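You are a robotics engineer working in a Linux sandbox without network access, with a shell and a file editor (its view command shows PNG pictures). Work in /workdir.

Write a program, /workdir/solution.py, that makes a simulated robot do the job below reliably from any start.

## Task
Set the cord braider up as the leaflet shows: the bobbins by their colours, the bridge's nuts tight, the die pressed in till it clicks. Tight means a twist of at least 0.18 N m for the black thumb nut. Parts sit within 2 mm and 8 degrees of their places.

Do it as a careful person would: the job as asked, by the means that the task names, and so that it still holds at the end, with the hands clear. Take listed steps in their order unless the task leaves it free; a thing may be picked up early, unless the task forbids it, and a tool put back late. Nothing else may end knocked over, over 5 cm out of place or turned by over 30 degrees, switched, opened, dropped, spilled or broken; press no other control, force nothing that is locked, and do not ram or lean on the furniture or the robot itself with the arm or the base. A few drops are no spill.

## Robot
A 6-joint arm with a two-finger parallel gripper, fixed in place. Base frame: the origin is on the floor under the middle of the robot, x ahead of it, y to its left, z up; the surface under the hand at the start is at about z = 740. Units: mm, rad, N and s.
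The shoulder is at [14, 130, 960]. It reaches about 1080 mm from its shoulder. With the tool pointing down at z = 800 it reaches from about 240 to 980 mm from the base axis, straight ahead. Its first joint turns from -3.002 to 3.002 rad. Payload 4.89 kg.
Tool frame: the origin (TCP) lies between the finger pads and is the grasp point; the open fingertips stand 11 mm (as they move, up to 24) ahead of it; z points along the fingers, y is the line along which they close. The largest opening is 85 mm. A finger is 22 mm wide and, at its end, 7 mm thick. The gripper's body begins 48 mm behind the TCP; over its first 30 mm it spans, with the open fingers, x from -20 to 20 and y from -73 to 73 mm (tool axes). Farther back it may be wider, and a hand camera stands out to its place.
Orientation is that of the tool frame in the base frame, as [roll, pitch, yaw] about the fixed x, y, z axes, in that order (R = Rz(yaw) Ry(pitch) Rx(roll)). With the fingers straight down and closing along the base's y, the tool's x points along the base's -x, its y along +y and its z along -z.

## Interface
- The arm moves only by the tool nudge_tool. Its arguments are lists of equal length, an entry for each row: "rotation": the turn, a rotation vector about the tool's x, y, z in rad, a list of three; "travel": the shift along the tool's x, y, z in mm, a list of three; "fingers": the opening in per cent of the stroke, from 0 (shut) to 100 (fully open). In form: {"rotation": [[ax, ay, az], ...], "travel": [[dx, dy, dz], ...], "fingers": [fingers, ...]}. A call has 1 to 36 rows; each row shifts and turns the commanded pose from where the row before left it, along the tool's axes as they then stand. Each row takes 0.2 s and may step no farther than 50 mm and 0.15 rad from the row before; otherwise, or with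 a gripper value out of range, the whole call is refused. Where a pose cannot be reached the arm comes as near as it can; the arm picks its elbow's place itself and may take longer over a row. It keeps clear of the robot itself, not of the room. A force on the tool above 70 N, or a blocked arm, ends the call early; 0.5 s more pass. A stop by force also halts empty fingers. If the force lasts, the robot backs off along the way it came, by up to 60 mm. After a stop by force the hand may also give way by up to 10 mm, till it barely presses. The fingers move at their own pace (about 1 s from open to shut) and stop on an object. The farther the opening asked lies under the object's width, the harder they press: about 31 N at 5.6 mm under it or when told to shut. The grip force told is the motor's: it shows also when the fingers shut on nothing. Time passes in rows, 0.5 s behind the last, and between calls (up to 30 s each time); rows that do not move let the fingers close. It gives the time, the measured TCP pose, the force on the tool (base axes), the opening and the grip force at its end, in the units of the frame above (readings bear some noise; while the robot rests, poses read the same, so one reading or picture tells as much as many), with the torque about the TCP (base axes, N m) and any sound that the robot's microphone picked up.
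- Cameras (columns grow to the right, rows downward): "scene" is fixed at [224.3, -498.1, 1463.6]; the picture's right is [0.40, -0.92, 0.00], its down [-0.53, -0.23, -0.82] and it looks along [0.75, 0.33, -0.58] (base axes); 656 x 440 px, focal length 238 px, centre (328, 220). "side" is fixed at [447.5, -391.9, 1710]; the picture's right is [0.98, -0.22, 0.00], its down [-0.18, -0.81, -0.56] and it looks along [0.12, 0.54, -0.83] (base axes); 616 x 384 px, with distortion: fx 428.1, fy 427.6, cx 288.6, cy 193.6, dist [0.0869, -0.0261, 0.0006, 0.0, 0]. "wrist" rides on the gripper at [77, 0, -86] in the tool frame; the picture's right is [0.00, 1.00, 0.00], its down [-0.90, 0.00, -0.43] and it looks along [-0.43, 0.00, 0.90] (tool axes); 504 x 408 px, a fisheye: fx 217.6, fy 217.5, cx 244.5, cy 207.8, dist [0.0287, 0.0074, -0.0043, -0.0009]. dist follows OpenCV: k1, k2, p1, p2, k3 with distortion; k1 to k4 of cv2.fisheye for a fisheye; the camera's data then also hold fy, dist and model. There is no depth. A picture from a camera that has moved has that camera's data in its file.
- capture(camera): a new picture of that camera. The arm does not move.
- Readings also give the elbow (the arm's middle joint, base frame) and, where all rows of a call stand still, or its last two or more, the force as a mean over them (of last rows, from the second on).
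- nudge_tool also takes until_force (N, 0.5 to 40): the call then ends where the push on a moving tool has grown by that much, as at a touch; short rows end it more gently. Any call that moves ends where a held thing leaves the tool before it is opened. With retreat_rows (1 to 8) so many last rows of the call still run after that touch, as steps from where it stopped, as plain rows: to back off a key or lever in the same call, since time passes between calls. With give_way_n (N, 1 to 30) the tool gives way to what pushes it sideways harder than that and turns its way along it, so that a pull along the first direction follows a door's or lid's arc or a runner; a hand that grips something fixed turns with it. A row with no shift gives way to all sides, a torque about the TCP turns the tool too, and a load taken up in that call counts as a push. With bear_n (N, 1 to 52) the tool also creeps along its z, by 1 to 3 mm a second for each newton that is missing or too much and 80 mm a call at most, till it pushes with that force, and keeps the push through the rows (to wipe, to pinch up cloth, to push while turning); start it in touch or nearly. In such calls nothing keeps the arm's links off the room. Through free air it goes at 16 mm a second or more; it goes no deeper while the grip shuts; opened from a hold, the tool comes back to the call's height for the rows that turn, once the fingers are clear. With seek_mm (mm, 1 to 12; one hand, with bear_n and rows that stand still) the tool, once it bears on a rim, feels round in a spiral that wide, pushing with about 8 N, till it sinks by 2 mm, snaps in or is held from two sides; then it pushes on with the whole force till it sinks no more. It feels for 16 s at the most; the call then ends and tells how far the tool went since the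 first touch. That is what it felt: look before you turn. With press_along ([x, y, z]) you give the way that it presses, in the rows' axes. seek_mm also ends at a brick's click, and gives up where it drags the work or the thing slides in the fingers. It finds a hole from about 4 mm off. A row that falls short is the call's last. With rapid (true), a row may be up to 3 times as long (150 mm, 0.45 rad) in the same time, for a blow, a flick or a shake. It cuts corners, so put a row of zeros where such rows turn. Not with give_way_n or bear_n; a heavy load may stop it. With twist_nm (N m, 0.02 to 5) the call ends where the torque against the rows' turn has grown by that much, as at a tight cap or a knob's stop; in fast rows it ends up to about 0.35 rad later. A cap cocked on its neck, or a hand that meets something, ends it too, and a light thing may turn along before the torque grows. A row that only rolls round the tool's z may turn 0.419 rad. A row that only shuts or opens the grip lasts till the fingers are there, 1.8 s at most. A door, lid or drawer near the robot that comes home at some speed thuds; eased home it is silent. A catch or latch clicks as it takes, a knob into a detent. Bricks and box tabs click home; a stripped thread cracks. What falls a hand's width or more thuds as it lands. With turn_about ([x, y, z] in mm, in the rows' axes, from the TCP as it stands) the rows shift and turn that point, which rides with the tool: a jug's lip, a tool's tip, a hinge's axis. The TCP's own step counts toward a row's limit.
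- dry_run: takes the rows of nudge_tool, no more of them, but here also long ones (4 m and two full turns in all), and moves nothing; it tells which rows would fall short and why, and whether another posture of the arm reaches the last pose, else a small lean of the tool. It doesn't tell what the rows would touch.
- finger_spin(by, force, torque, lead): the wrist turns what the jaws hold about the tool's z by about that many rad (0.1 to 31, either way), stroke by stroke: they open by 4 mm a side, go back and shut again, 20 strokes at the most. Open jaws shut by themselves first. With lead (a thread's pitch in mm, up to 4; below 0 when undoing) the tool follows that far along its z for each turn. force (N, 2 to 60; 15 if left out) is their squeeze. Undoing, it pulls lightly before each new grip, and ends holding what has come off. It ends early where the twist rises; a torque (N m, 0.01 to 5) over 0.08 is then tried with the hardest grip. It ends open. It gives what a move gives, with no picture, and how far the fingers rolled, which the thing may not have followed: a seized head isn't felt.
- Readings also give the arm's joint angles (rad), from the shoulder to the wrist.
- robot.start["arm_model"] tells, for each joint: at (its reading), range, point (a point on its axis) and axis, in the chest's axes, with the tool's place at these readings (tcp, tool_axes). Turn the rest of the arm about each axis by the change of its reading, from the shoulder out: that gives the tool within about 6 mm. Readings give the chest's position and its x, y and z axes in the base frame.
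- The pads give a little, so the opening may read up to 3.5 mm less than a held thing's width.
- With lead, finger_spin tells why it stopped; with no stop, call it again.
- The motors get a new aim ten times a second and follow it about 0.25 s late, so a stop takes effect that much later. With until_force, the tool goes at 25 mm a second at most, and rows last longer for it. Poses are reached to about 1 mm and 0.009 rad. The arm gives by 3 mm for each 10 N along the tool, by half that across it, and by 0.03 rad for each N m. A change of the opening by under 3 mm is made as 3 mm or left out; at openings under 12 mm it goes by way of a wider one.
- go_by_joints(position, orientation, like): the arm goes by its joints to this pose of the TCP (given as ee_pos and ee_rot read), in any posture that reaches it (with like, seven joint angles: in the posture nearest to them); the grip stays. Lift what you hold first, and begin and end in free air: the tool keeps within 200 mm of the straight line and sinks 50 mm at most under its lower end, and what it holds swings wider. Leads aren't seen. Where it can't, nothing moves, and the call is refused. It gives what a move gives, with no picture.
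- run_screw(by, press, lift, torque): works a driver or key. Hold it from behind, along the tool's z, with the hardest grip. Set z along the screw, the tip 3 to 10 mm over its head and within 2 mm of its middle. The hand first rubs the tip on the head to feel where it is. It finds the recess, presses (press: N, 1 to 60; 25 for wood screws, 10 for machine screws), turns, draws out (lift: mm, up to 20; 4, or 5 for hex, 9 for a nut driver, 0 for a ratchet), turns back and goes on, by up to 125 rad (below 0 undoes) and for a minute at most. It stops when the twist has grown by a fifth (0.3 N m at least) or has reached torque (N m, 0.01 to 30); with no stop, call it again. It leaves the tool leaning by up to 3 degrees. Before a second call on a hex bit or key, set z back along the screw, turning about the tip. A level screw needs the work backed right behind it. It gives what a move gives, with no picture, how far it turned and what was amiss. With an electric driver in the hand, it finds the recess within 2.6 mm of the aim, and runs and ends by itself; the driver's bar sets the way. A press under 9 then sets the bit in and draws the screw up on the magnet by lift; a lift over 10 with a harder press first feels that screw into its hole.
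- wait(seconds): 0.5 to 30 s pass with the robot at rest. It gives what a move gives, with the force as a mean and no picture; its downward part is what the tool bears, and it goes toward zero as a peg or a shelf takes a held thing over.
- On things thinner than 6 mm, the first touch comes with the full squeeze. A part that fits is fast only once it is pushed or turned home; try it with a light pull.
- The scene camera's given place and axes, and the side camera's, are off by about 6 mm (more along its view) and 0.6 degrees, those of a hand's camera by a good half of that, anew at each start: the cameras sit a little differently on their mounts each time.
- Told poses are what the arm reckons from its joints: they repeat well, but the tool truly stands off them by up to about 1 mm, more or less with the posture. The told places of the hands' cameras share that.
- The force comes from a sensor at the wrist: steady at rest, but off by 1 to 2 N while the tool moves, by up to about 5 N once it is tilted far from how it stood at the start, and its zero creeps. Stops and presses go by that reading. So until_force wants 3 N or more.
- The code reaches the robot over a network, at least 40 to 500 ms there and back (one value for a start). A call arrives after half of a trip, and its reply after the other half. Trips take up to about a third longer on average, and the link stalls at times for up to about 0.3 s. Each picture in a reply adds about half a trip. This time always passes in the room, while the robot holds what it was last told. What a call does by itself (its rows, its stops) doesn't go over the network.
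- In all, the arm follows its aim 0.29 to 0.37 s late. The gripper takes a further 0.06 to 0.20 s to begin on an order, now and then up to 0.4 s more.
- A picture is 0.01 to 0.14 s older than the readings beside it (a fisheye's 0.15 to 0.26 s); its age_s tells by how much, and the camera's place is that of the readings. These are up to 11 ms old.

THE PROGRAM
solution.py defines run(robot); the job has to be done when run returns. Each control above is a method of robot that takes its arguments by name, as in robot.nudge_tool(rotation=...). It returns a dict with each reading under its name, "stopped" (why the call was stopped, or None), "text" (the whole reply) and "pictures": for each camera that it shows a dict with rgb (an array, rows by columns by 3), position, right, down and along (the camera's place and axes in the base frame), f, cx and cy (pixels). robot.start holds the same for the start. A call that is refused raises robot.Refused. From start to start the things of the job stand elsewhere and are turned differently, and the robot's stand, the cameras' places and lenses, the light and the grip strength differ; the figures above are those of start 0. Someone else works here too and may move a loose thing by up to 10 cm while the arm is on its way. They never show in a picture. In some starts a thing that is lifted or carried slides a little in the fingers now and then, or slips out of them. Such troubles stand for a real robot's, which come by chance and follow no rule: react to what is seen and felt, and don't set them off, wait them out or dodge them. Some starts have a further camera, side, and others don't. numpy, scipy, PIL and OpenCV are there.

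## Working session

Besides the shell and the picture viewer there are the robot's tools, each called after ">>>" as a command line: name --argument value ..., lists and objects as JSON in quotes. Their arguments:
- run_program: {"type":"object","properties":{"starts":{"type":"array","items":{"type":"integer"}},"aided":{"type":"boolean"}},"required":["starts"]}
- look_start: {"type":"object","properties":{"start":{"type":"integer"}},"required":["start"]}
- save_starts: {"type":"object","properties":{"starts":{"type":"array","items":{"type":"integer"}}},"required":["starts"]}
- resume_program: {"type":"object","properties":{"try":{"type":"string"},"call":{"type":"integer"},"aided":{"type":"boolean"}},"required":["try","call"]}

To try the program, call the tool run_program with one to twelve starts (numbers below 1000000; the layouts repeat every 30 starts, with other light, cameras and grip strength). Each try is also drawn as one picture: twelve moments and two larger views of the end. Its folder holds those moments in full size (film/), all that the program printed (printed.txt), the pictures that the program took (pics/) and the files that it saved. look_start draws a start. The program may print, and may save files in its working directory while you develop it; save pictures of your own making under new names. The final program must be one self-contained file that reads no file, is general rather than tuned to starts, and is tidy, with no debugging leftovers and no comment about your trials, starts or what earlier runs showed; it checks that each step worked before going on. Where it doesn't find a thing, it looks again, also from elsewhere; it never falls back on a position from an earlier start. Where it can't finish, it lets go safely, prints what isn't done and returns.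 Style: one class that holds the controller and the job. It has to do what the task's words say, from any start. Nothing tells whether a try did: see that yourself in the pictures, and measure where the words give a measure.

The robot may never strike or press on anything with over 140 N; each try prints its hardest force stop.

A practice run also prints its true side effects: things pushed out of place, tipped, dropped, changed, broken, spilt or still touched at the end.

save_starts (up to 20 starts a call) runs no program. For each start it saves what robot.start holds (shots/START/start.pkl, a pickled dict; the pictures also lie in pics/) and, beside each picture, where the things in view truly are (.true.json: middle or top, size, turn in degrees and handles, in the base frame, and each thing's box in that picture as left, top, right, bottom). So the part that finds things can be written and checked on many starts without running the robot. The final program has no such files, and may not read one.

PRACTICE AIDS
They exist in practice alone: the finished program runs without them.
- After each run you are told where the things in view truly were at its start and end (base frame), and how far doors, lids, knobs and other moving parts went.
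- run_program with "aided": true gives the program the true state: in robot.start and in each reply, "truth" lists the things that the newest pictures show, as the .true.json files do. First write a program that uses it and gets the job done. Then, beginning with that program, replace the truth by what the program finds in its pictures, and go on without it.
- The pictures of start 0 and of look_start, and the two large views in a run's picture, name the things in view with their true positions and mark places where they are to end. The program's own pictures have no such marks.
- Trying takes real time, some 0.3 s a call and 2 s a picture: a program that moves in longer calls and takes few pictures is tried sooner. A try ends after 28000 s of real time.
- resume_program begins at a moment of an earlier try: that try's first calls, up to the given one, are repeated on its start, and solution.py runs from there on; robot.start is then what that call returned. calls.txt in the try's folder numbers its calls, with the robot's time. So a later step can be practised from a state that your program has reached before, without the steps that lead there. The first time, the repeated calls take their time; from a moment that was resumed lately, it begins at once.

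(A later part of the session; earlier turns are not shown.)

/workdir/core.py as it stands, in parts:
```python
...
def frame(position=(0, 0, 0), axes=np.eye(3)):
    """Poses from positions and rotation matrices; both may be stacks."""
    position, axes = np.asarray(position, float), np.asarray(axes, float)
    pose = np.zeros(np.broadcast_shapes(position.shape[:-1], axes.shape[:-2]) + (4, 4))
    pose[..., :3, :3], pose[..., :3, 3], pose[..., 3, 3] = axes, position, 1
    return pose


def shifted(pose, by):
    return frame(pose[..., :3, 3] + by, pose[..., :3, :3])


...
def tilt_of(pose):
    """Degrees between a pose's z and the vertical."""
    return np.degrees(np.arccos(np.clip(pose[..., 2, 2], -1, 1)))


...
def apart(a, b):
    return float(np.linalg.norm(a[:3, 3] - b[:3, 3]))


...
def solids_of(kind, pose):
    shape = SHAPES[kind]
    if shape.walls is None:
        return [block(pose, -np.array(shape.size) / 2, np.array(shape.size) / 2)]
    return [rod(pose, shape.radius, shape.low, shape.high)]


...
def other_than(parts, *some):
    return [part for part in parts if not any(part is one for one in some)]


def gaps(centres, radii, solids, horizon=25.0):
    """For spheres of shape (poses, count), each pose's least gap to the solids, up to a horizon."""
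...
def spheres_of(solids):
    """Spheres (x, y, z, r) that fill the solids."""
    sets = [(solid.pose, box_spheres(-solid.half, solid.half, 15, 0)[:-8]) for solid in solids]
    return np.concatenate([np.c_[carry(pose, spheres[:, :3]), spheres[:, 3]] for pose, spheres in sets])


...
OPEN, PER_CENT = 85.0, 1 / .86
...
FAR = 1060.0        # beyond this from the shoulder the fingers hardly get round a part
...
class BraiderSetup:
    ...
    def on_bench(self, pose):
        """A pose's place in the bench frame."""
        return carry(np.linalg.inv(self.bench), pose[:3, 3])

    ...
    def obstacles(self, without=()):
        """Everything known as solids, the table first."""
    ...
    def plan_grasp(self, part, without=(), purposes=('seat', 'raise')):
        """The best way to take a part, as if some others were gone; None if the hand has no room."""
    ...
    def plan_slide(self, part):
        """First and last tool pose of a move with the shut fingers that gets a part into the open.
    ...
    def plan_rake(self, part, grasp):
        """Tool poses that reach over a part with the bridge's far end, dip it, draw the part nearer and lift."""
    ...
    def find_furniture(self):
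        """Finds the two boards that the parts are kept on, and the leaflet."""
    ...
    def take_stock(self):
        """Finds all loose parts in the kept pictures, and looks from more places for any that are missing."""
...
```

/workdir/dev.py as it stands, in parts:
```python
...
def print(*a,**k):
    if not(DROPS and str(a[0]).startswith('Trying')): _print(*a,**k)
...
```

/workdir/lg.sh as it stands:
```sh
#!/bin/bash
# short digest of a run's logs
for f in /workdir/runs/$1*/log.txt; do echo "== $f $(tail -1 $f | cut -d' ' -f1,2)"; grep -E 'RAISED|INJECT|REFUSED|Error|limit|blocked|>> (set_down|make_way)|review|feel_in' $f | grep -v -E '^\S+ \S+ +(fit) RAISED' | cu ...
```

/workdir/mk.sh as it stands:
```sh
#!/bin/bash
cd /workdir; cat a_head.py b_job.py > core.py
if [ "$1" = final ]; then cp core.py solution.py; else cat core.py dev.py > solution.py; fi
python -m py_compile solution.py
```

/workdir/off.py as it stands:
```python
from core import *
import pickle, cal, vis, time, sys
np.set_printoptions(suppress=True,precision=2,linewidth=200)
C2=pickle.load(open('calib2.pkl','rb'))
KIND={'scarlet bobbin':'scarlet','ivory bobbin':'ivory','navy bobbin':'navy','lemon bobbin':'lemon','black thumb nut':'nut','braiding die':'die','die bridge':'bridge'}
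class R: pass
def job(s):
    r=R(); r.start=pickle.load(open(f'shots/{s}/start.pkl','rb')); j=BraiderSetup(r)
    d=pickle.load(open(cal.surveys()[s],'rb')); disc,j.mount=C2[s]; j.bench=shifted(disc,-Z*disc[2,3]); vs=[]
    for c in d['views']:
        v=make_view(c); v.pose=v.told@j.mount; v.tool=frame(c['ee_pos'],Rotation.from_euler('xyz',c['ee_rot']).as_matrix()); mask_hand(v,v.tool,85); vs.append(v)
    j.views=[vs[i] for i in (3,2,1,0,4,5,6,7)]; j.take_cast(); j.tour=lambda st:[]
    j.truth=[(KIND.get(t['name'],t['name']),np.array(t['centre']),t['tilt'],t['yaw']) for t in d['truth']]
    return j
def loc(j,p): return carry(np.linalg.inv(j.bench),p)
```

```bash
cd /workdir; grep -v '^\S* \S*       \. ' runs/044_start28/log.txt | cut -c1-170 | sed -n 1,110p
```

```text
[0 0s]  recover -> None   cpu0
[1 304s]      . nudge_ 1 100.0  pos [885.8 203.5 920.4] F [-0.5  0.5 -0.3] Tz -0.01 w 85.2 g 0.1 q6 0.778   
[2 307s]      . nudge_ 12 100.0  pos [ 807.1  364.7 1003.9] F [-0.1  0.  -1. ] Tz -0.01 w 85.2 g 0.0 q6 -0.578   
[5 312s]      . nudge_ 12 100.0  pos [814.8 397.5 981.8] F [-0.4  0.  -0.2] Tz -0.01 w 85.2 g 0.0 q6 1.018   
[8 316s]      . nudge_ 6 100.0  pos [744.7 405.8 983.8] F [-0.1  0.1  0.1] Tz -0.01 w 85.2 g 0.1 q6 0.37   
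[11 319s]      . nudge_ 6 100.0  pos [ 765.2  175.  1004.8] F [-0.3  0.4 -0.4] Tz -0.01 w 85.2 g 0.1 q6 0.056   
[14 324s]      . nudge_ 9 100.0  pos [814.   57.7 994.6] F [-0.6 -0.2 -0.2] Tz -0.01 w 85.2 g 0.0 q6 -1.328   
[17 328s]      . nudge_ 9 100.0  pos [774.3 -55.3 953.5] F [-0.4  0.4 -0.5] Tz 0.0 w 85.2 g 0.0 q6 -0.265   
[20 343s]      . nudge_ 7 100.0  pos [797.3 134.5 983. ] F [-0.4  0.1 -0.6] Tz -0.01 w 85.2 g 0.0 q6 -0.869   
[23 348s]      . nudge_ 13 100.0  pos [797.5 216.2 983.4] F [-0.6 -0.1 -0.3] Tz -0.01 w 85.2 g 0.0 q6 0.983   
[25 350s]   take_stock -> None N=12
      {kind=navy pose=[264.6 276.8 768. ]T0} 0.85 ERR[ 1.42 -1.01  0.  ] T0/0 
      {kind=lemon pose=[-53.6 266.1 775.5]T0} 0.80 ERR[ 0.21  0.53 -0.48] T0/0 
      {kind=lemon pose=[ 40.9 150.8 768. ]T0} 0.77 ERR[-0.4   0.14  0.  ] T0/0 
      {kind=bridge pose=[   0.  -192.6  762. ]T0} 0.70 ERR[-0.56  0.7   0.  ] T0/0 
      {kind=nut pose=[   9.7 -292.6  747. ]T0} 0.80 ERR[-0.92  0.73  0.  ] T0/0 
      {kind=nut pose=[-121.1 -278.9  749.1]T22} 0.80 ERR[-0.76  0.58  0.1 ] T22/15 
      {kind=navy pose=[ 68.8  27.9 819.1]T0} 0.76 ERR[-0.57  0.18 -0.9 ] T0/0 
      {kind=die pose=[  85.1 -284.3  750.7]T24} 0.77 ERR[ 2.49 -2.01  1.67] T24/0  cpu16
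[25 350s]  look_round -> None   cpu16
[25 350s]  >> fit (navy, [ 68.4  28.3 820. ]T0)
[25 350s]  fit -> None   cpu0
[25 350s]  >> fit (navy, [-28.3 -68.4 820. ]T0)
[25 350s]   plan_grasp -> None   cpu0
[25 350s]   >> make_way ({kind=navy pose=[264.6 276.8 768. ]T0})
[25 350s]    plan_grasp -> None   cpu0
[25 350s]     plan_grasp -> None   cpu0
[25 350s]     plan_grasp -> {kind=bridge tool=[-126.6 -192.5  774.6]T135 lift=50 width=24 tilt=0 seats=False} ERR[-0.56  0.7   0.  ] T0/0  cpu0
[25 350s]     plan_rake -> arr(5, 4, 4)   cpu0
[26 356s]      . nudge_ 1 40.697674418604656  pos [797.5 216.2 983.6] F [-0.6 -0.2 -0.3] Tz -0.01 w 34.8 g 0.0 q6 0.988   
[27 360s]      . nudge_ 12 40.697674418604656  pos [643.4 -15.  820. ] F [-0.1  0.  -0.8] Tz 0.05 w 34.8 g 0.0 q6 -0.26   
[29 361s]      sees bridge True 0.54 [-0.   -0.62  0.03] ERR[-0.56  0.08  0.03] T0/0
[30 362s]      . nudge_ 1 40.697674418604656  pos [668.4 -18.1 796.8] F [-0.9  0.1 -0.4] Tz 0.04 w 34.8 g 0.2 q6 -0.248   
[31 364s]      . nudge_ 1 40.697674418604656  pos [668.5 -18.2 797.1] F [-0.2 -0.2 -0.6] Tz 0.08 w 34.8 g 0.0 q6 -0.257   
[32 366s]      . nudge_ 1 40.697674418604656 {'until_force': 6} pos [691.1 -18.3 774.8] F [-0.5  0.1 -0.3] Tz 0.05 w 34.8 g 0.0 q6 -0.243   
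[33 367s]      . nudge_ 1 0.0  pos [691.1 -18.3 774.9] F [-0.6  0.2  0. ] Tz 0.02 w 24.0 g 40.1 q6 -0.243   
[34 370s]      . nudge_ 2 0.0 {'until_force': 20} pos [690.9 -18.2 824.4] F [-0.1 -0.3 -2. ] Tz 0.07 w 24.0 g 39.7 q6 -0.244   
[34 370s]     pick -> None   cpu0
[35 378s]      . nudge_ 32 0.0  pos [ 953.2  329.1 1052.4] F [-2.7  0.3 -1.3] Tz -0.23 w 24.0 g 39.4 q6 2.819   
[36 383s]      . nudge_ 3 0.0 {'until_force': 8} pos [1039.2  412.1 1052.2] F [-2.6  0.8 -1.3] Tz -0.27 w 24.0 g 40.3 q6 2.871   
[37 387s]      . nudge_ 2 0.0 {'until_force': 8} pos [1038.9  411.7  984.6] F [-3.3  0.   3.1] Tz -0.22 w 24.0 g 40.1 q6 2.873   
[38 393s]      . nudge_ 3 0.0 {'until_force': 8} pos [953.1 329.4 982.8] F [-1.9  1.  -0.5] Tz -0.23 w 24.0 g 40.3 q6 2.82   
[39 396s]      . nudge_ 2 0.0 {'until_force': 8} pos [ 953.   329.4 1052.7] F [-1.9  0.5 -1.8] Tz -0.17 w 24.0 g 39.9 q6 2.817   
[39 396s]     >> set_down ()
[39 396s]      check_grip -> False ERR[3.14 2.4  4.14] T112/109  cpu0
[39 396s]      plan_spot -> [-260.  160.  760.]T0   cpu1
[40 405s]      . nudge_ 35 0.0  pos [516.2 216.  795.6] F [-3.1  1.2 -0.9] Tz -0.29 w 24.0 g 40.1 q6 -1.367   
[41 408s]      . nudge_ 2 0.0 {'until_force': 3} pos [516.3 216.2 764.7] F [-2.6  1.1  1.7] Tz -0.26 w 24.0 g 39.9 q6 -1.365 stopped in row 2: the force on the tool chang
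[41 408s]      lower -> 5.13   cpu0
[42 409s]      . nudge_ 1 40.697674418604656  pos [516.3 216.2 764.8] F [-2.7  0.8  0.5] Tz -0.25 w 34.4 g 0.1 q6 -1.365   
[43 410s]      . nudge_ 2 40.697674418604656  pos [500.  173.3 810.7] F [-2.7  1.3 -0.1] Tz -0.28 w 34.4 g 0.0 q6 -1.539   
[44 412s]      . nudge_ 1 100.0  pos [500.1 173.4 810.7] F [-2.4  1.2 -0.1] Tz -0.25 w 85.2 g 0.0 q6 -1.539   
[45 415s]      . nudge_ 11 100.0  pos [ 806.5  365.4 1003.5] F [-0.7  0.3 -0.8] Tz -0.02 w 85.2 g 0.1 q6 -0.579   
[48 420s]      . nudge_ 12 100.0  pos [815.2 397.3 981.7] F [-0.8  0.1 -0.1] Tz -0.01 w 85.2 g 0.0 q6 1.018   
[51 424s]      . nudge_ 6 100.0  pos [744.5 405.5 984. ] F [ 0.2  0.5 -0.4] Tz 0.0 w 85.2 g 0.0 q6 0.368   
[54 427s]      . nudge_ 6 100.0  pos [ 764.7  175.6 1004.2] F [-0.6  0.4 -0.4] Tz 0.0 w 85.2 g 0.1 q6 0.059   
[57 432s]      . nudge_ 9 100.0  pos [814.6  57.4 994.7] F [-0.7  0.4 -0.2] Tz 0.0 w 85.2 g 0.1 q6 -1.326   
[60 436s]      . nudge_ 9 100.0  pos [774.1 -55.1 953.4] F [-0.6  0.5  0.1] Tz -0.01 w 85.2 g 0.0 q6 -0.265   
[63 450s]      . nudge_ 7 100.0  pos [797.8 135.  984.3] F [-0.1 -0.6 -0.1] Tz 0.0 w 85.2 g 0.1 q6 -0.871   
[66 455s]      . nudge_ 13 100.0  pos [797.1 216.2 985. ] F [-0.3 -0.2 -0.6] Tz -0.02 w 85.2 g 0.2 q6 0.984   
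[68 456s]       take_stock -> None N=12
      {kind=navy pose=[179.7 195.5 768. ]T0} 0.82 ERR[ 0.45 -0.27  0.  ] T0/0 
      {kind=lemon pose=[-53.7 266.2 775.5]T0} 0.80 ERR[ 0.12  0.54 -0.55] T0/0 
      {kind=lemon pose=[ 41.  150.8 768. ]T0} 0.78 ERR[-0.27  0.11  0.  ] T0/0 
      {kind=bridge pose=[-258.5  161.8  744. ]T0} 0.76 ERR[-0.84  0.36  0.  ] T0/0 
      {kind=nut pose=[-121.2 -279.   749.1]T22} 0.80 ERR[-0.79  0.41  0.09] T22/15 
      {kind=nut pose=[   9.7 -292.8  747. ]T0} 0.79 ERR[-0.94  0.53  0.  ] T0/0 
      {kind=die pose=[  83.  -283.3  749. ]T0} 0.75 ERR[ 0.4  -0.99  0.  ] T0/0  cpu20
[68 456s]      look_round -> None   cpu21
[68 456s]     set_down -> None   cpu22
[68 456s]    rake -> None   cpu22
[68 456s]   make_way -> None   cpu22
[68 456s]   plan_grasp -> {kind=navy tool=[175.5 194.4 792.5]T158 lift=50 width=30 tilt=0.00 seats=True} ERR[ 0.45 -0.27  0.  ] T0/0  cpu0
[69 468s]      . nudge_ 1 47.674418604651166  pos [797.2 215.9 985.1] F [-0.2 -0.3 -0.5] Tz -0.01 w 40.4 g 0.1 q6 0.981   
[70 471s]      . nudge_ 11 47.674418604651166  pos [969.4 362.5 853. ] F [-0.9 -0.1 -0.6] Tz 0.03 w 40.4 g 0.0 q6 -0.014   
[72 472s]      sees navy True 0.79 [-0.95  0.35 -0.8 ] ERR[-0.5   0.07 -0.8 ] T0/0
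[73 474s]      . nudge_ 1 47.674418604651166  pos [980.8 366.5 821.7] F [-0.9 -0.2 -0.3] Tz 0.04 w 40.4 g 0.0 q6 -0.021   
[74 476s]      . nudge_ 1 47.674418604651166 {'until_force': 6} pos [992.6 369.4 792.3] F [-1.  -0.1  0.2] Tz 0.03 w 40.4 g 0.0 q6 -0.023   
[75 478s]      . nudge_ 1 0.0  pos [992.6 369.4 792.2] F [-1.  -0.1  0.1] Tz 0.02 w 30.0 g 40.0 q6 -0.023   
[76 480s]      . nudge_ 2 0.0 {'until_force': 20} pos [993.1 370.6 841.7] F [-0.4  0.1 -1.5] Tz 0.01 w 30.0 g 39.5 q6 -0.021   
[76 480s]   pick -> None   cpu0
[77 485s]      . nudge_ 26 0.0  pos [649.6  23.  840.2] F [-0.3  0.2 -0.4] Tz 0.01 w 0.0 g 27.4 q6 -0.168 stopped in row 18: the held thing left the tool; the commanded p
[77 485s]   hover RAISED the navy part is not in the fingers 
[77 485s]   recover -> None   cpu0
[78 487s]      . nudge_ 1 100.0  pos [649.5  23.  840.3] F [-0.4  0.2 -0.7] Tz 0.02 w 85.2 g 0.0 q6 -0.168   
[79 490s]      . nudge_ 11 100.0  pos [ 807.4  364.5 1003.6] F [-0.3 -0.5 -0.4] Tz 0.0 w 85.2 g 0.0 q6 -0.574   
[82 495s]      . nudge_ 12 100.0  pos [814.9 397.2 981.7] F [-0.8 -0.2  0.2] Tz 0.01 w 85.2 g 0.0 q6 1.018   
[85 499s]      . nudge_ 6 100.0  pos [744.9 405.4 984.3] F [ 0.1 -0.4 -0.1] Tz -0.01 w 85.2 g 0.1 q6 0.365   
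[88 503s]      . nudge_ 6 100.0  pos [ 764.4  175.6 1004.8] F [-0.7  0.4 -0.3] Tz 0.0 w 85.2 g 0.0 q6 0.058   
[91 507s]      . nudge_ 9 100.0  pos [814.1  57.4 993.6] F [-0.5  0.4  0. ] Tz -0.01 w 85.2 g 0.1 q6 -1.326   
[94 511s]      . nudge_ 9 100.0  pos [774.1 -55.  953.9] F [-0.5  0.4 -0.2] Tz -0.01 w 85.2 g 0.1 q6 -0.264   
[96 512s]    take_stock -> None N=12
      {kind=navy pose=[-219.3  -40.4  768. ]T0} 0.81 ERR[-0.74  1.15  0.  ] T0/0 
      {kind=lemon pose=[-53.7 266.2 775.4]T0} 0.80 ERR[ 0.07  0.63 -0.6 ] T0/0 
      {kind=lemon pose=[ 41.1 150.7 768. ]T0} 0.78 ERR[-0.26  0.    0.  ] T0/0 
      {kind=bridge pose=[-258.5  161.9  744. ]T0} 0.76 ERR[-0.81  0.47  0.  ] T0/0 
      {kind=nut pose=[-121.  -278.9  749.1]T22} 0.80 ERR[-0.64  0.51  0.1 ] T22/15 
      {kind=nut pose=[   9.5 -292.6  747. ]T0} 0.79 ERR[-1.12  0.79  0.  ] T0/0 
      {kind=die pose=[  82.5 -283.   749. ]T0} 0.74 ERR[-0.13 -0.68  0.  ] T0/0  cpu7
[96 512s]   look_round -> None   cpu8
[96 512s]   plan_grasp -> {kind=navy tool=[-219.3  -40.4  793.4]T180 lift=50 width=30 tilt=0.00 seats=True} ERR[-0.74  1.15  0.  ] T0/0  cpu0
[97 522s]      . nudge_ 1 47.674418604651166  pos [774.2 -54.9 953.8] F [0.1 0.5 0. ] Tz -0.01 w 40.4 g 0.1 q6 -0.264   
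[98 524s]      . nudge_ 8 47.674418604651166  pos [598.  135.  858.9] F [-0.3 -0.2  0. ] Tz -0.01 w 40.4 g 0.0 q6 1.047   
[100 526s]      sees navy True 0.70 [-0.33  0.5  -0.25] ERR[-1.06  1.65 -0.25] T0/0
[101 527s]      . nudge_ 1 47.674418604651166  pos [597.7 135.7 825.1] F [-0.3 -0.5  0.4] Tz 0.0 w 40.4 g 0.1 q6 1.056   
[102 529s]      . nudge_ 1 47.674418604651166 {'until_force': 6} pos [597.6 135.8 793.1] F [-0.3 -0.6  0. ] Tz 0.0 w 40.4 g 0.1 q6 1.056   
[103 531s]      . nudge_ 1 0.0  pos [597.6 135.8 793.2] F [-0.4 -0.5  0.6] Tz 0.0 w 29.6 g 39.6 q6 1.056   
[104 534s]      . nudge_ 2 0.0 {'until_force': 20} pos [597.2 135.8 843.4] F [ 0.1  0.  -1.2] Tz -0.02 w 29.6 g 39.7 q6 1.056   
[104 534s]   pick -> None   cpu0
[105 537s]      . nudge_ 11 0.0  pos [789.1 107.5 919. ] F [-0.6  0.  -0.2] Tz -0.01 w 29.6 g 39.8 q6 0.829   
```

View /workdir/runs/044_start28/film.png

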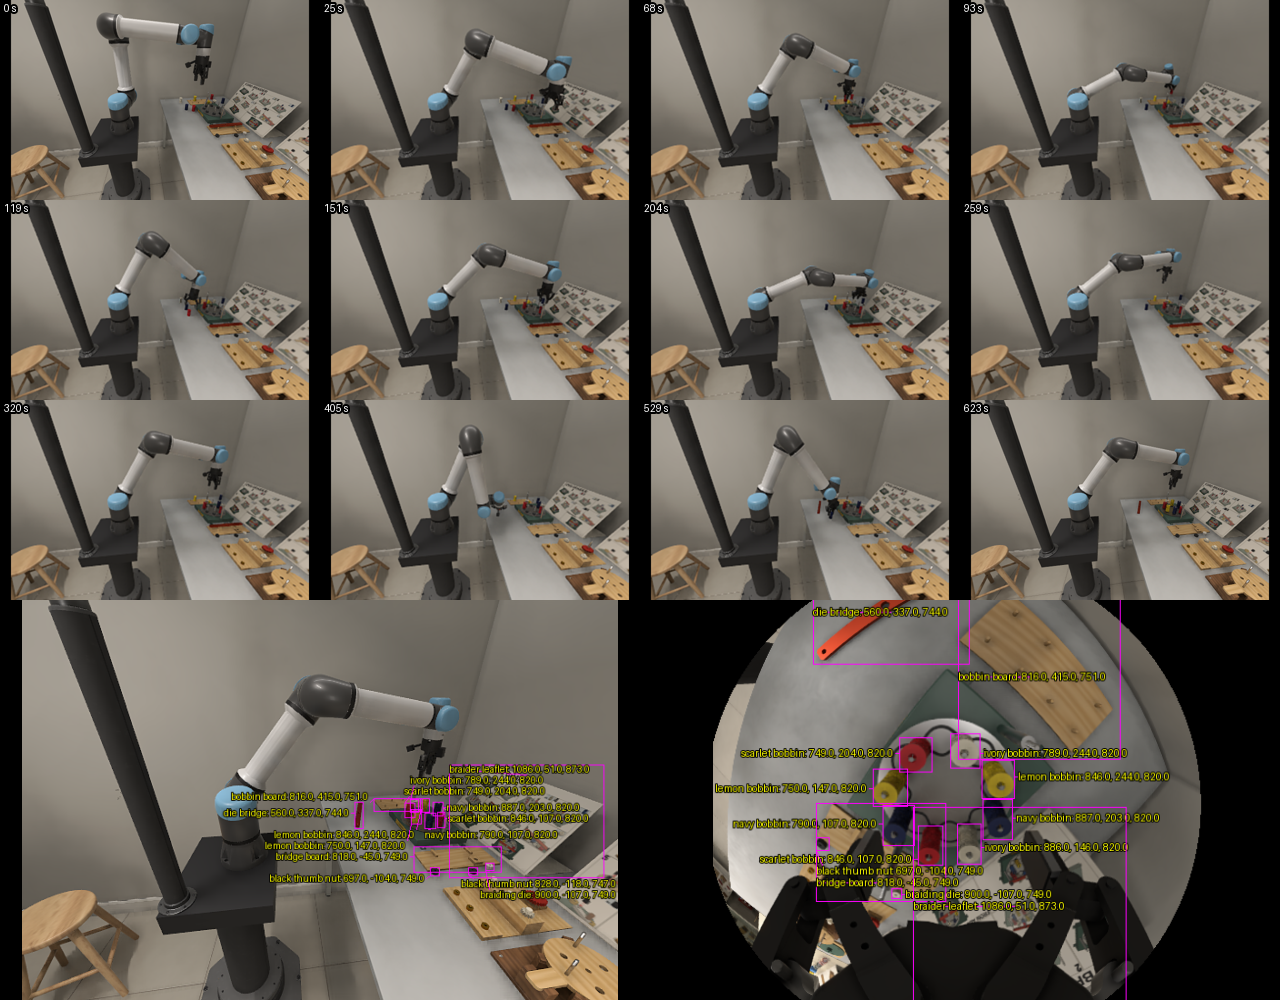

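```bash
cd /workdir; ./mk.sh; cp a_head.py v/a_head_9.py; cp b_job.py v/b_job_9.py; awk 'length>120' core.py; ls -la solution.py
```

```text
-rw-r--r-- 1 agent agent 107508 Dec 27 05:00 solution.py
```

>>> run_program --starts '[152,129,28]' --aided true

```text
start 152: the program ran to its end; ended at 1214 s after 455 calls; force stops 0; side effects: none; picture: runs/045_start152/film.png
truly, at the start (base frame, mm): scarlet bobbin middle [787.0, -393.0, 768.0], turned -99.0 degrees; ivory bobbin middle [788.0, -227.0, 776.0], turned -135.0 degrees; navy bobbin middle [989.0, -446.0, 768.0], turned -75.0 degrees; lemon bobbin middle [835.0, -364.0, 776.0], turned -135.0 degrees; ivory bobbin middle [899.0, -428.0, 776.0], turned 132.0 degrees; scarlet bobbin middle [923.0, -282.0, 755.0], turned -49.0 degrees; lemon bobbin middle [876.0, -228.0, 755.0], turned -36.0 degrees; navy bobbin middle [631.0, -203.0, 768.0], turned -133.0 degrees; die bridge middle [530.0, -626.0, 762.0], turned -45.0 degrees; black thumb nut middle [277.0, -526.0, 747.0], turned 150.0 degrees; black thumb nut middle [433.0, -648.0, 751.0], turned 179.0 degrees; braiding die middle [550.0, -803.0, 749.0], turned 129.0 degrees
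truly, at the end (base frame, mm): scarlet bobbin middle [638.0, -421.0, 820.0], turned -94.0 degrees; ivory bobbin middle [695.0, -559.0, 820.0], turned -125.0 degrees; navy bobbin middle [599.0, -519.0, 820.0], turned -125.0 degrees; lemon bobbin middle [735.0, -462.0, 820.0], turned -165.0 degrees; ivory bobbin middle [695.0, -422.0, 820.0], turned 156.0 degrees; scarlet bobbin middle [638.0, -559.0, 820.0], turned -90.0 degrees; lemon bobbin middle [598.0, -462.0, 820.0], turned 8.0 degrees; navy bobbin middle [735.0, -519.0, 820.0], turned -118.0 degrees; die bridge middle [666.0, -490.0, 894.0], turned 45.0 degrees; black thumb nut middle [752.0, -405.0, 905.0], turned 119.0 degrees; black thumb nut middle [582.0, -575.0, 905.0], turned 154.0 degrees; braiding die middle [666.0, -490.0, 900.0], turned 129.0 degrees
Trying again: the lemon part is not in the fingers
The braider is set up.
calls 455 time 1213.2

start 129: the program ran to its end; ended at 950 s after 348 calls; force stops 0; side effects: none; picture: runs/045_start129/film.png
truly, at the start (base frame, mm): scarlet bobbin middle [759.0, 416.0, 776.0], turned -89.0 degrees; ivory bobbin middle [690.0, 442.0, 776.0], turned -112.0 degrees; navy bobbin middle [971.0, 475.0, 768.0], turned 69.0 degrees; lemon bobbin middle [878.0, 329.0, 770.0], turned -54.0 degrees; ivory bobbin middle [955.0, 426.0, 755.0], turned -87.0 degrees; scarlet bobbin middle [844.0, 500.0, 776.0], turned 9.0 degrees; lemon bobbin middle [758.0, 480.0, 776.0], turned -89.0 degrees; navy bobbin middle [655.0, 169.0, 768.0], turned -123.0 degrees; die bridge middle [818.0, -18.0, 762.0], turned 0.0 degrees; black thumb nut middle [743.0, -71.0, 755.0], turned -69.0 degrees; black thumb nut middle [814.0, -121.0, 747.0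], turned 54.0 degrees; braiding die middle [944.0, -123.0, 749.0], turned 91.0 degrees
truly, at the end (base frame, mm): scarlet bobbin middle [750.0, 204.0, 820.0], turned -94.0 degrees; ivory bobbin middle [790.0, 243.0, 820.0], turned -108.0 degrees; navy bobbin middle [789.0, 107.0, 820.0], turned 43.0 degrees; lemon bobbin middle [750.0, 147.0, 820.0], turned -47.0 degrees; ivory bobbin middle [887.0, 147.0, 820.0], turned -64.0 degrees; scarlet bobbin middle [846.0, 107.0, 820.0], turned -127.0 degrees; lemon bobbin middle [846.0, 244.0, 820.0], turned -104.0 degrees; navy bobbin middle [886.0, 204.0, 820.0], turned -148.0 degrees; die bridge middle [819.0, 176.0, 894.0], turned 90.0 degrees; black thumb nut middle [818.0, 55.0, 905.0], turned -108.0 degrees; black thumb nut middle [818.0, 295.0, 905.0], turned 29.0 degrees; braiding die middle [819.0, 176.0, 900.0], turned 87.0 degrees
The braider is set up.
calls 348 time 950.1

start 28: the program ran to its end; ended at 1205 s after 463 calls; force stops 0; side effects: none; picture: runs/045_start28/film.png
truly, at the start (base frame, mm): scarlet bobbin middle [671.0, 247.0, 768.0], turned -124.0 degrees; ivory bobbin middle [601.0, 433.0, 768.0], turned -49.0 degrees; navy bobbin middle [1051.0, 364.0, 768.0], turned -166.0 degrees; lemon bobbin middle [859.0, 326.0, 768.0], turned -75.0 degrees; ivory bobbin middle [928.0, 338.0, 771.0], turned -135.0 degrees; scarlet bobbin middle [989.0, 479.0, 768.0], turned 20.0 degrees; lemon bobbin middle [764.0, 441.0, 776.0], turned 124.0 degrees; navy bobbin middle [612.0, 278.0, 768.0], turned 90.0 degrees; die bridge middle [818.0, -18.0, 762.0], turned 0.0 degrees; black thumb nut middle [697.0, -104.0, 749.0], turned 93.0 degrees; black thumb nut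 middle [828.0, -118.0, 747.0], turned 140.0 degrees; braiding die middle [900.0, -107.0, 749.0], turned -40.0 degrees; brass bush middle [703.0, -205.0, 754.0], turned -90.0 degrees; bridge board middle [818.0, -45.0, 749.0], turned -90.0 degrees
truly, at the end (base frame, mm): scarlet bobbin middle [750.0, 204.0, 820.0], turned -124.0 degrees; ivory bobbin middle [789.0, 243.0, 820.0], turned -44.0 degrees; navy bobbin middle [790.0, 107.0, 820.0], turned -170.0 degrees; lemon bobbin middle [846.0, 243.0, 820.0], turned -75.0 degrees; ivory bobbin middle [886.0, 146.0, 820.0], turned -106.0 degrees; scarlet bobbin middle [846.0, 107.0, 820.0], turned -50.0 degrees; lemon bobbin middle [750.0, 147.0, 820.0], turned 108.0 degrees; navy bobbin middle [886.0, 203.0, 820.0], turned 65.0 degrees; die bridge middle [818.0, 174.0, 894.0], turned -90.0 degrees; black thumb nut middle [818.0, 295.0, 905.0], turned 82.0 degrees; black thumb nut middle [818.0, 55.0, 905.0], turned 103.0 degrees; braiding die middle [818.0, 174.0, 900.0], turned -40.0 degrees
Trying again: the scarlet part is not in the fingers
Trying again: the ivory part is not in the fingers
The braider is set up.
calls 463 time 1204.4
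```

```bash
cd /workdir; ./lg.sh 045 170; grep -E 'rake' runs/045*/log.txt | cut -c1-150; for s in 152 129; do grep -A22 ' rake -> ' runs/045_start$s/log.txt | grep -E 'plan_grasp|inspect' | cut -c1-170; done
```

```text
== /workdir/runs/045_start129/log.txt [346 949s]
[75 152s]   feel_in -> -0.73   cpu0
[97 183s]   >> set_down ()
[163 302s]   feel_in -> -1.40   cpu0
[223 401s]   review 8 8 ['scarlet0.72', 'scarlet0.73', 'ivory0.64', 'ivory0.61', 'navy0.69', 'navy0.66', 'lemon0.77', 'lemon0.72']
[264 468s]   feel_in -> -2.26   cpu0
[296 700s]   feel_in -> -0.64   cpu0
[345 946s]   review 12 12 ['scarlet0.72', 'scarlet0.66', 'ivory0.64', 'ivory0.62', 'navy0.63', 'navy0.66', 'lemon0.65', 'lemon0.72', 'bridge0.54', 'nut0.48', 'nut0.57', '
== /workdir/runs/045_start152/log.txt [453 1212s]
[60 126s]   >> set_down ()
[138 272s]   >> set_down ()
[226 441s]   hover RAISED the lemon part is not in the fingers 
[283 548s]   review 8 8 ['scarlet0.76', 'scarlet0.76', 'ivory0.67', 'ivory0.67', 'navy0.71', 'navy0.73', 'lemon0.80', 'lemon0.77']
[316 615s]   >> set_down ()
[347 672s]   feel_in -> 0.63   cpu0
[380 901s]   feel_in -> -0.19   cpu0
[407 1128s]   >> set_down ()
[452 1208s]   review 12 12 ['scarlet0.76', 'scarlet0.71', 'ivory0.67', 'ivory0.64', 'navy0.66', 'navy0.70', 'lemon0.69', 'lemon0.76', 'bridge0.54', 'nut0.53', 'nut0.57', 
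== /workdir/runs/045_start28/log.txt [461 1203s]
[49 89s]   pick RAISED the scarlet part is not in the fingers 
[125 236s]   pick RAISED the ivory part is not in the fingers 
[207 385s]   >> set_down ()
[287 523s]   review 8 8 ['scarlet0.76', 'scarlet0.74', 'ivory0.66', 'ivory0.63', 'navy0.72', 'navy0.71', 'lemon0.81', 'lemon0.76']
[301 570s]   feel_in -> 2.67   cpu0
[358 848s]   >> set_down ()
[415 1130s]   >> set_down ()
[460 1199s]   review 12 12 ['scarlet0.76', 'scarlet0.71', 'ivory0.66', 'ivory0.64', 'navy0.66', 'navy0.70', 'lemon0.68', 'lemon0.76', 'bridge0.58', 'nut0.49', 'nut0.57', 
```

```bash
cd /workdir; ls -d runs/*start129; grep -n 'make_way' runs/043_start152/log.txt | head -3; sed -n 176,184p runs/043_start152/calls.txt; OMP_NUM_THREADS=1 python res.py 043_start152 180 9
```

```text
runs/038_start129
runs/045_start129
188:[180 356s]   >> make_way ({kind=navy pose=[288.  239.  769.4]T0})
191:[180 356s]   make_way RAISED the hand has no room at the navy part 
217:[217 434s]   >> make_way ({kind=navy pose=[278.9 238.  772.8]T16})
176 352.0 s nudge_tool
177 353.4 s nudge_tool
178 354.8 s nudge_tool
179 356.2 s wait
180 356.5 s capture
181 359.5 s nudge_tool
182 361.6 s nudge_tool
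183 362.9 s wait
184 363.2 s capture
```

>>> resume_program --try "043_start152" --call 180 --aided true

```text
start 152: the program ran to its end; ended at 709 s after 162 calls; force stops 0; side effects: none; picture: runs/046_start152/film.png
truly, at the start (base frame, mm): scarlet bobbin middle [787.0, -393.0, 768.0], turned -99.0 degrees; ivory bobbin middle [788.0, -227.0, 776.0], turned -135.0 degrees; navy bobbin middle [989.0, -446.0, 768.0], turned -75.0 degrees; lemon bobbin middle [835.0, -364.0, 776.0], turned -135.0 degrees; ivory bobbin middle [899.0, -428.0, 776.0], turned 132.0 degrees; scarlet bobbin middle [923.0, -282.0, 755.0], turned -49.0 degrees; lemon bobbin middle [876.0, -228.0, 755.0], turned -36.0 degrees; navy bobbin middle [631.0, -203.0, 768.0], turned -133.0 degrees; die bridge middle [530.0, -626.0, 762.0], turned -45.0 degrees; black thumb nut middle [277.0, -526.0, 747.0], turned 150.0 degrees; black thumb nut middle [433.0, -648.0, 751.0], turned 179.0 degrees; braiding die middle [550.0, -803.0, 749.0], turned 129.0 degrees
truly, at the end (base frame, mm): scarlet bobbin middle [639.0, -422.0, 820.0], turned -94.0 degrees; ivory bobbin middle [695.0, -559.0, 820.0], turned -103.0 degrees; navy bobbin middle [598.0, -518.0, 820.0], turned -81.0 degrees; lemon bobbin middle [735.0, -462.0, 820.0], turned -165.0 degrees; ivory bobbin middle [695.0, -422.0, 820.0], turned 146.0 degrees; scarlet bobbin middle [639.0, -558.0, 820.0], turned -93.0 degrees; lemon bobbin middle [599.0, -462.0, 820.0], turned 85.0 degrees; navy bobbin middle [735.0, -518.0, 820.0], turned -120.0 degrees; die bridge middle [667.0, -490.0, 894.0], turned 45.0 degrees; black thumb nut middle [277.0, -526.0, 747.0], turned 150.0 degrees; black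 thumb nut middle [433.0, -648.0, 751.0], turned 179.0 degrees; braiding die middle [550.0, -803.0, 749.0], turned 129.0 degrees; bobbin board middle [835.0, -319.0, 751.0], turned -135.0 degrees; braider leaflet middle [854.0, -679.0, 873.0], turned -134.0 degrees; bridge board middle [511.0, -646.0, 749.0], turned -135.0 degrees
done
calls 162 time 708.6
```

```bash
cd /workdir; grep -A42 '>> make_way' runs/046_start152/log.txt | cut -c1-170 | grep -v 'nudge_ [0-9]* 100'; grep -A9 ' rake -> ' runs/046_start152/log.txt | cut -c1-170;  grep -n 'make_way' runs/038_start129/log.txt | head -3
```

```text
[25 409s]   >> make_way ({kind=navy pose=[281.5 239.  771. ]T16})
[25 409s]    plan_grasp -> None   cpu0
[25 409s]     plan_grasp -> {kind=bridge tool=[ -99.6 -192.6  773.1]T125 lift=50 width=24 tilt=0 seats=False} ERR[ 0.5  -0.86  0.  ] T0/0  cpu0
[25 409s]     plan_rake -> arr(5, 4, 4)   cpu0
[26 414s]      . nudge_ 1 40.697674418604656  pos [ 681.5 -446.4  983. ] F [-0.6  0.2  1. ] Tz -0.03 w 34.8 g 0.1 q6 0.862   
[27 420s]      . nudge_ 24 40.697674418604656  pos [ 422.4 -517.8  809.7] F [-1.2  2.3  4.1] Tz -0.08 w 34.8 g 0.1 q6 2.801   
[29 421s]      sees bridge True 0.77 [-1.14  0.78 -1.51] ERR[-0.65 -0.08 -1.51] T0/0
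[30 423s]      . nudge_ 1 40.697674418604656  pos [ 439.9 -537.4  789.3] F [-2.1  2.   3.8] Tz -0.01 w 34.8 g 0.0 q6 2.806   
[31 425s]      . nudge_ 1 40.697674418604656 {'until_force': 6} pos [ 459.2 -556.   771.1] F [-2.3  2.2  4.1] Tz 0.0 w 34.8 g 0.0 q6 2.827   
[32 427s]      . nudge_ 1 0.0  pos [ 459.1 -556.1  771.1] F [-2.2  2.1  4.2] Tz 0.0 w 24.0 g 27.4 q6 2.827   
[33 430s]      . nudge_ 2 0.0 {'until_force': 20} pos [ 459.  -556.   820.5] F [-2.3  1.7  2.9] Tz 0.03 w 24.0 g 27.3 q6 2.829   
[33 430s]     pick -> None   cpu0
[34 437s]      . nudge_ 33 0.0  pos [ 896.  -404.3 1022.2] F [-2.7  1.8  3.5] Tz 0.04 w 24.0 g 27.0 q6 0.07   
[35 444s]      . nudge_ 4 0.0 {'until_force': 8} pos [ 994.  -487.1 1022.6] F [-1.9  1.9  3.3] Tz -0.03 w 24.0 g 26.6 q6 0.056   
[36 447s]      . nudge_ 2 0.0 {'until_force': 8} pos [ 994.2 -487.3  952.4] F [-1.6  2.2  3.4] Tz -0.07 w 24.0 g 26.8 q6 0.056   
[37 454s]      . nudge_ 4 0.0 {'until_force': 8} pos [ 895.9 -404.8  952.2] F [-1.7  1.7  3.7] Tz -0.03 w 24.0 g 26.7 q6 0.065   
[38 457s]      . nudge_ 2 0.0 {'until_force': 8} pos [ 896.2 -404.6 1022.8] F [-1.8  2.   3.3] Tz -0.09 w 24.0 g 26.0 q6 0.066   
[38 457s]     >> set_down ()
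[38 457s]      check_grip -> False ERR[ 0.4  -0.54  2.08] T116/116  cpu0
[38 457s]      plan_spot -> [-220.  160.  760.]T0   cpu1
[39 466s]      . nudge_ 32 0.0  pos [ 561.6 -297.1  794.6] F [0.4 1.2 0. ] Tz -0.06 w 24.0 g 27.0 q6 0.922   
[40 469s]      . nudge_ 2 0.0 {'until_force': 3} pos [ 561.8 -297.2  762.8] F [0.4 1.3 2.1] Tz -0.06 w 24.0 g 27.0 q6 0.923 stopped in row 2: the force on the tool change
[40 469s]      lower -> 5.00   cpu0
[41 470s]      . nudge_ 1 40.697674418604656  pos [ 561.8 -297.3  762.8] F [0.4 0.6 1.5] Tz -0.04 w 34.4 g 0.1 q6 0.922   
[42 472s]      . nudge_ 2 40.697674418604656  pos [ 526.6 -338.   799.9] F [0.2 1.9 0.9] Tz -0.16 w 34.8 g 0.0 q6 0.817   
[67 525s]       take_stock -> None N=12
      {kind=navy pose=[167.9 230.  768. ]T0} 0.78 ERR[ 0.03 -0.57  0.  ] T0/0 
      {kind=lemon pose=[-37.9 334.7 756.5]T87} 0.77 ERR[0.55 0.98 1.48] T87/90 
      {kind=lemon pose=[ 29.9 207.8 776.1]T0} 0.75 ERR[-0.25 -0.7   0.12] T0/0 
      {kind=bridge pose=[-219.3  160.7  744. ]T0} 0.73 ERR[-0.79 -0.71  0.  ] T0/0 
      {kind=nut pose=[-250.  -301.3  747. ]T0} 0.83 ERR[-0.25 -0.68  0.  ] T0/0 
      {kind=nut pose=[ -53.4 -276.6  750.8]T45} 0.77 ERR[ 0.27 -0.2  -0.15] T45/45 
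      {kind=die pose=[ 139.1 -304.2  749.7]T0} 0.75 ERR[-0.13 -0.9   0.73] T0/0  cpu11
[67 525s]      look_round -> None   cpu11
[67 525s]    rake -> None   cpu14
[67 525s]   make_way -> None   cpu14
[67 525s]   plan_grasp -> {kind=navy tool=[161.1 231.8 799. ]T158 lift=50 width=30 tilt=0.00 seats=True} ERR[ 0.03 -0.57  0.  ] T0/0  cpu0
[68 529s]      . nudge_ 1 47.674418604651166  pos [ 680.8 -447.2  983.4] F [-0.6  0.3  0.5] Tz -0.03 w 41.2 g 0.1 q6 0.852   
[69 532s]      . nudge_ 8 47.674418604651166  pos [ 932.2 -418.7  859.4] F [-1.4  1.6  1.7] Tz -0.01 w 41.2 g 0.1 q6 0.476   
[71 533s]      sees navy True 0.71 [-0.15 -0.03 -0.05] ERR[-0.12 -0.59 -0.05] T0/0
[72 534s]      . nudge_ 1 47.674418604651166  pos [ 938.1 -430.5  828.5] F [-1.4  0.8  1.6] Tz 0.05 w 41.2 g 0.0 q6 0.468   
[73 536s]      . nudge_ 1 47.674418604651166  pos [ 938.3 -429.4  828.4] F [-1.7  1.5  2.2] Tz 0.0 w 41.2 g 0.0 q6 0.469   
[74 538s]      . nudge_ 1 47.674418604651166 {'until_force': 6} pos [ 944.6 -440.3  798.9] F [-1.3  1.4  2.1] Tz 0.0 w 41.2 g 0.0 q6 0.463   
[75 540s]      . nudge_ 1 0.0  pos [ 944.6 -440.2  799.1] F [-1.2  1.4  2.5] Tz 0.0 w 30.0 g 26.8 q6 0.463   
grep: runs/038_start129/log.txt: No such file or directory
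```

```bash
cd /workdir; ./mk.sh; cat > t39.py <<'E'
from off import *
import collections
rng=np.random.default_rng(0); tally=collections.Counter()
for s in range(30):
    try: j=job(s)
    except Exception as e: print(s,'skip',e); continue
    j.find_furniture(); j.take_stock(); j.opening=OPEN
    for part in list(j.loose):
        if part.kind=='bridge' or apart(part.pose,frame(j.shoulder))<930 or part.pose[2,3]>773: continue
        p0=part.pose.copy()
        for k in range(8):
            a=rng.uniform(0,2*math.pi); part.pose=shifted(p0,rng.uniform(60,100)*np.array([math.cos(a),math.sin(a),0]))
            body=spheres_of(solids_of(part.kind,part.pose)); r=apart(part.pose,frame(j.shoulder))
            if r<1020 or gaps(body[None,:,:3],body[:,3],j.obstacles([part])[1:])[0]<3: continue
            res='grasp' if j.plan_grasp(part) else None
            if not res and j.plan_grasp(part,other_than(j.loose,part)): res='clear'
            if not res:
                rk=None
                for b,purpose in itertools.product(j.loose,('turn','rake')):
                    g=j.plan_grasp(b,purposes=[purpose]) if b.kind=='bridge' else None
                    st=g and j.plan_rake(part,g)
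                    if st is not None: rk=purpose; break
                sl=j.plan_slide(part) is not None
                res=('rake' if rk else 'FAIL') if r>FAR else ('slide' if sl else 'FAIL')
                print(s,part.kind,j.on_bench(part.pose).round(),round(tilt_of(part.pose)),round(r),res,'rake',rk,'slide',sl,'leaflet',j.on_bench(j.furniture['leaflet']).round(),flush=True)
            tally[res]+=1
        part.pose=p0
print(tally)
E
OMP_NUM_THREADS=1 nohup python t39.py > o39.txt 2>&1 &
sleep 1; echo ok
```

```text
ok
```

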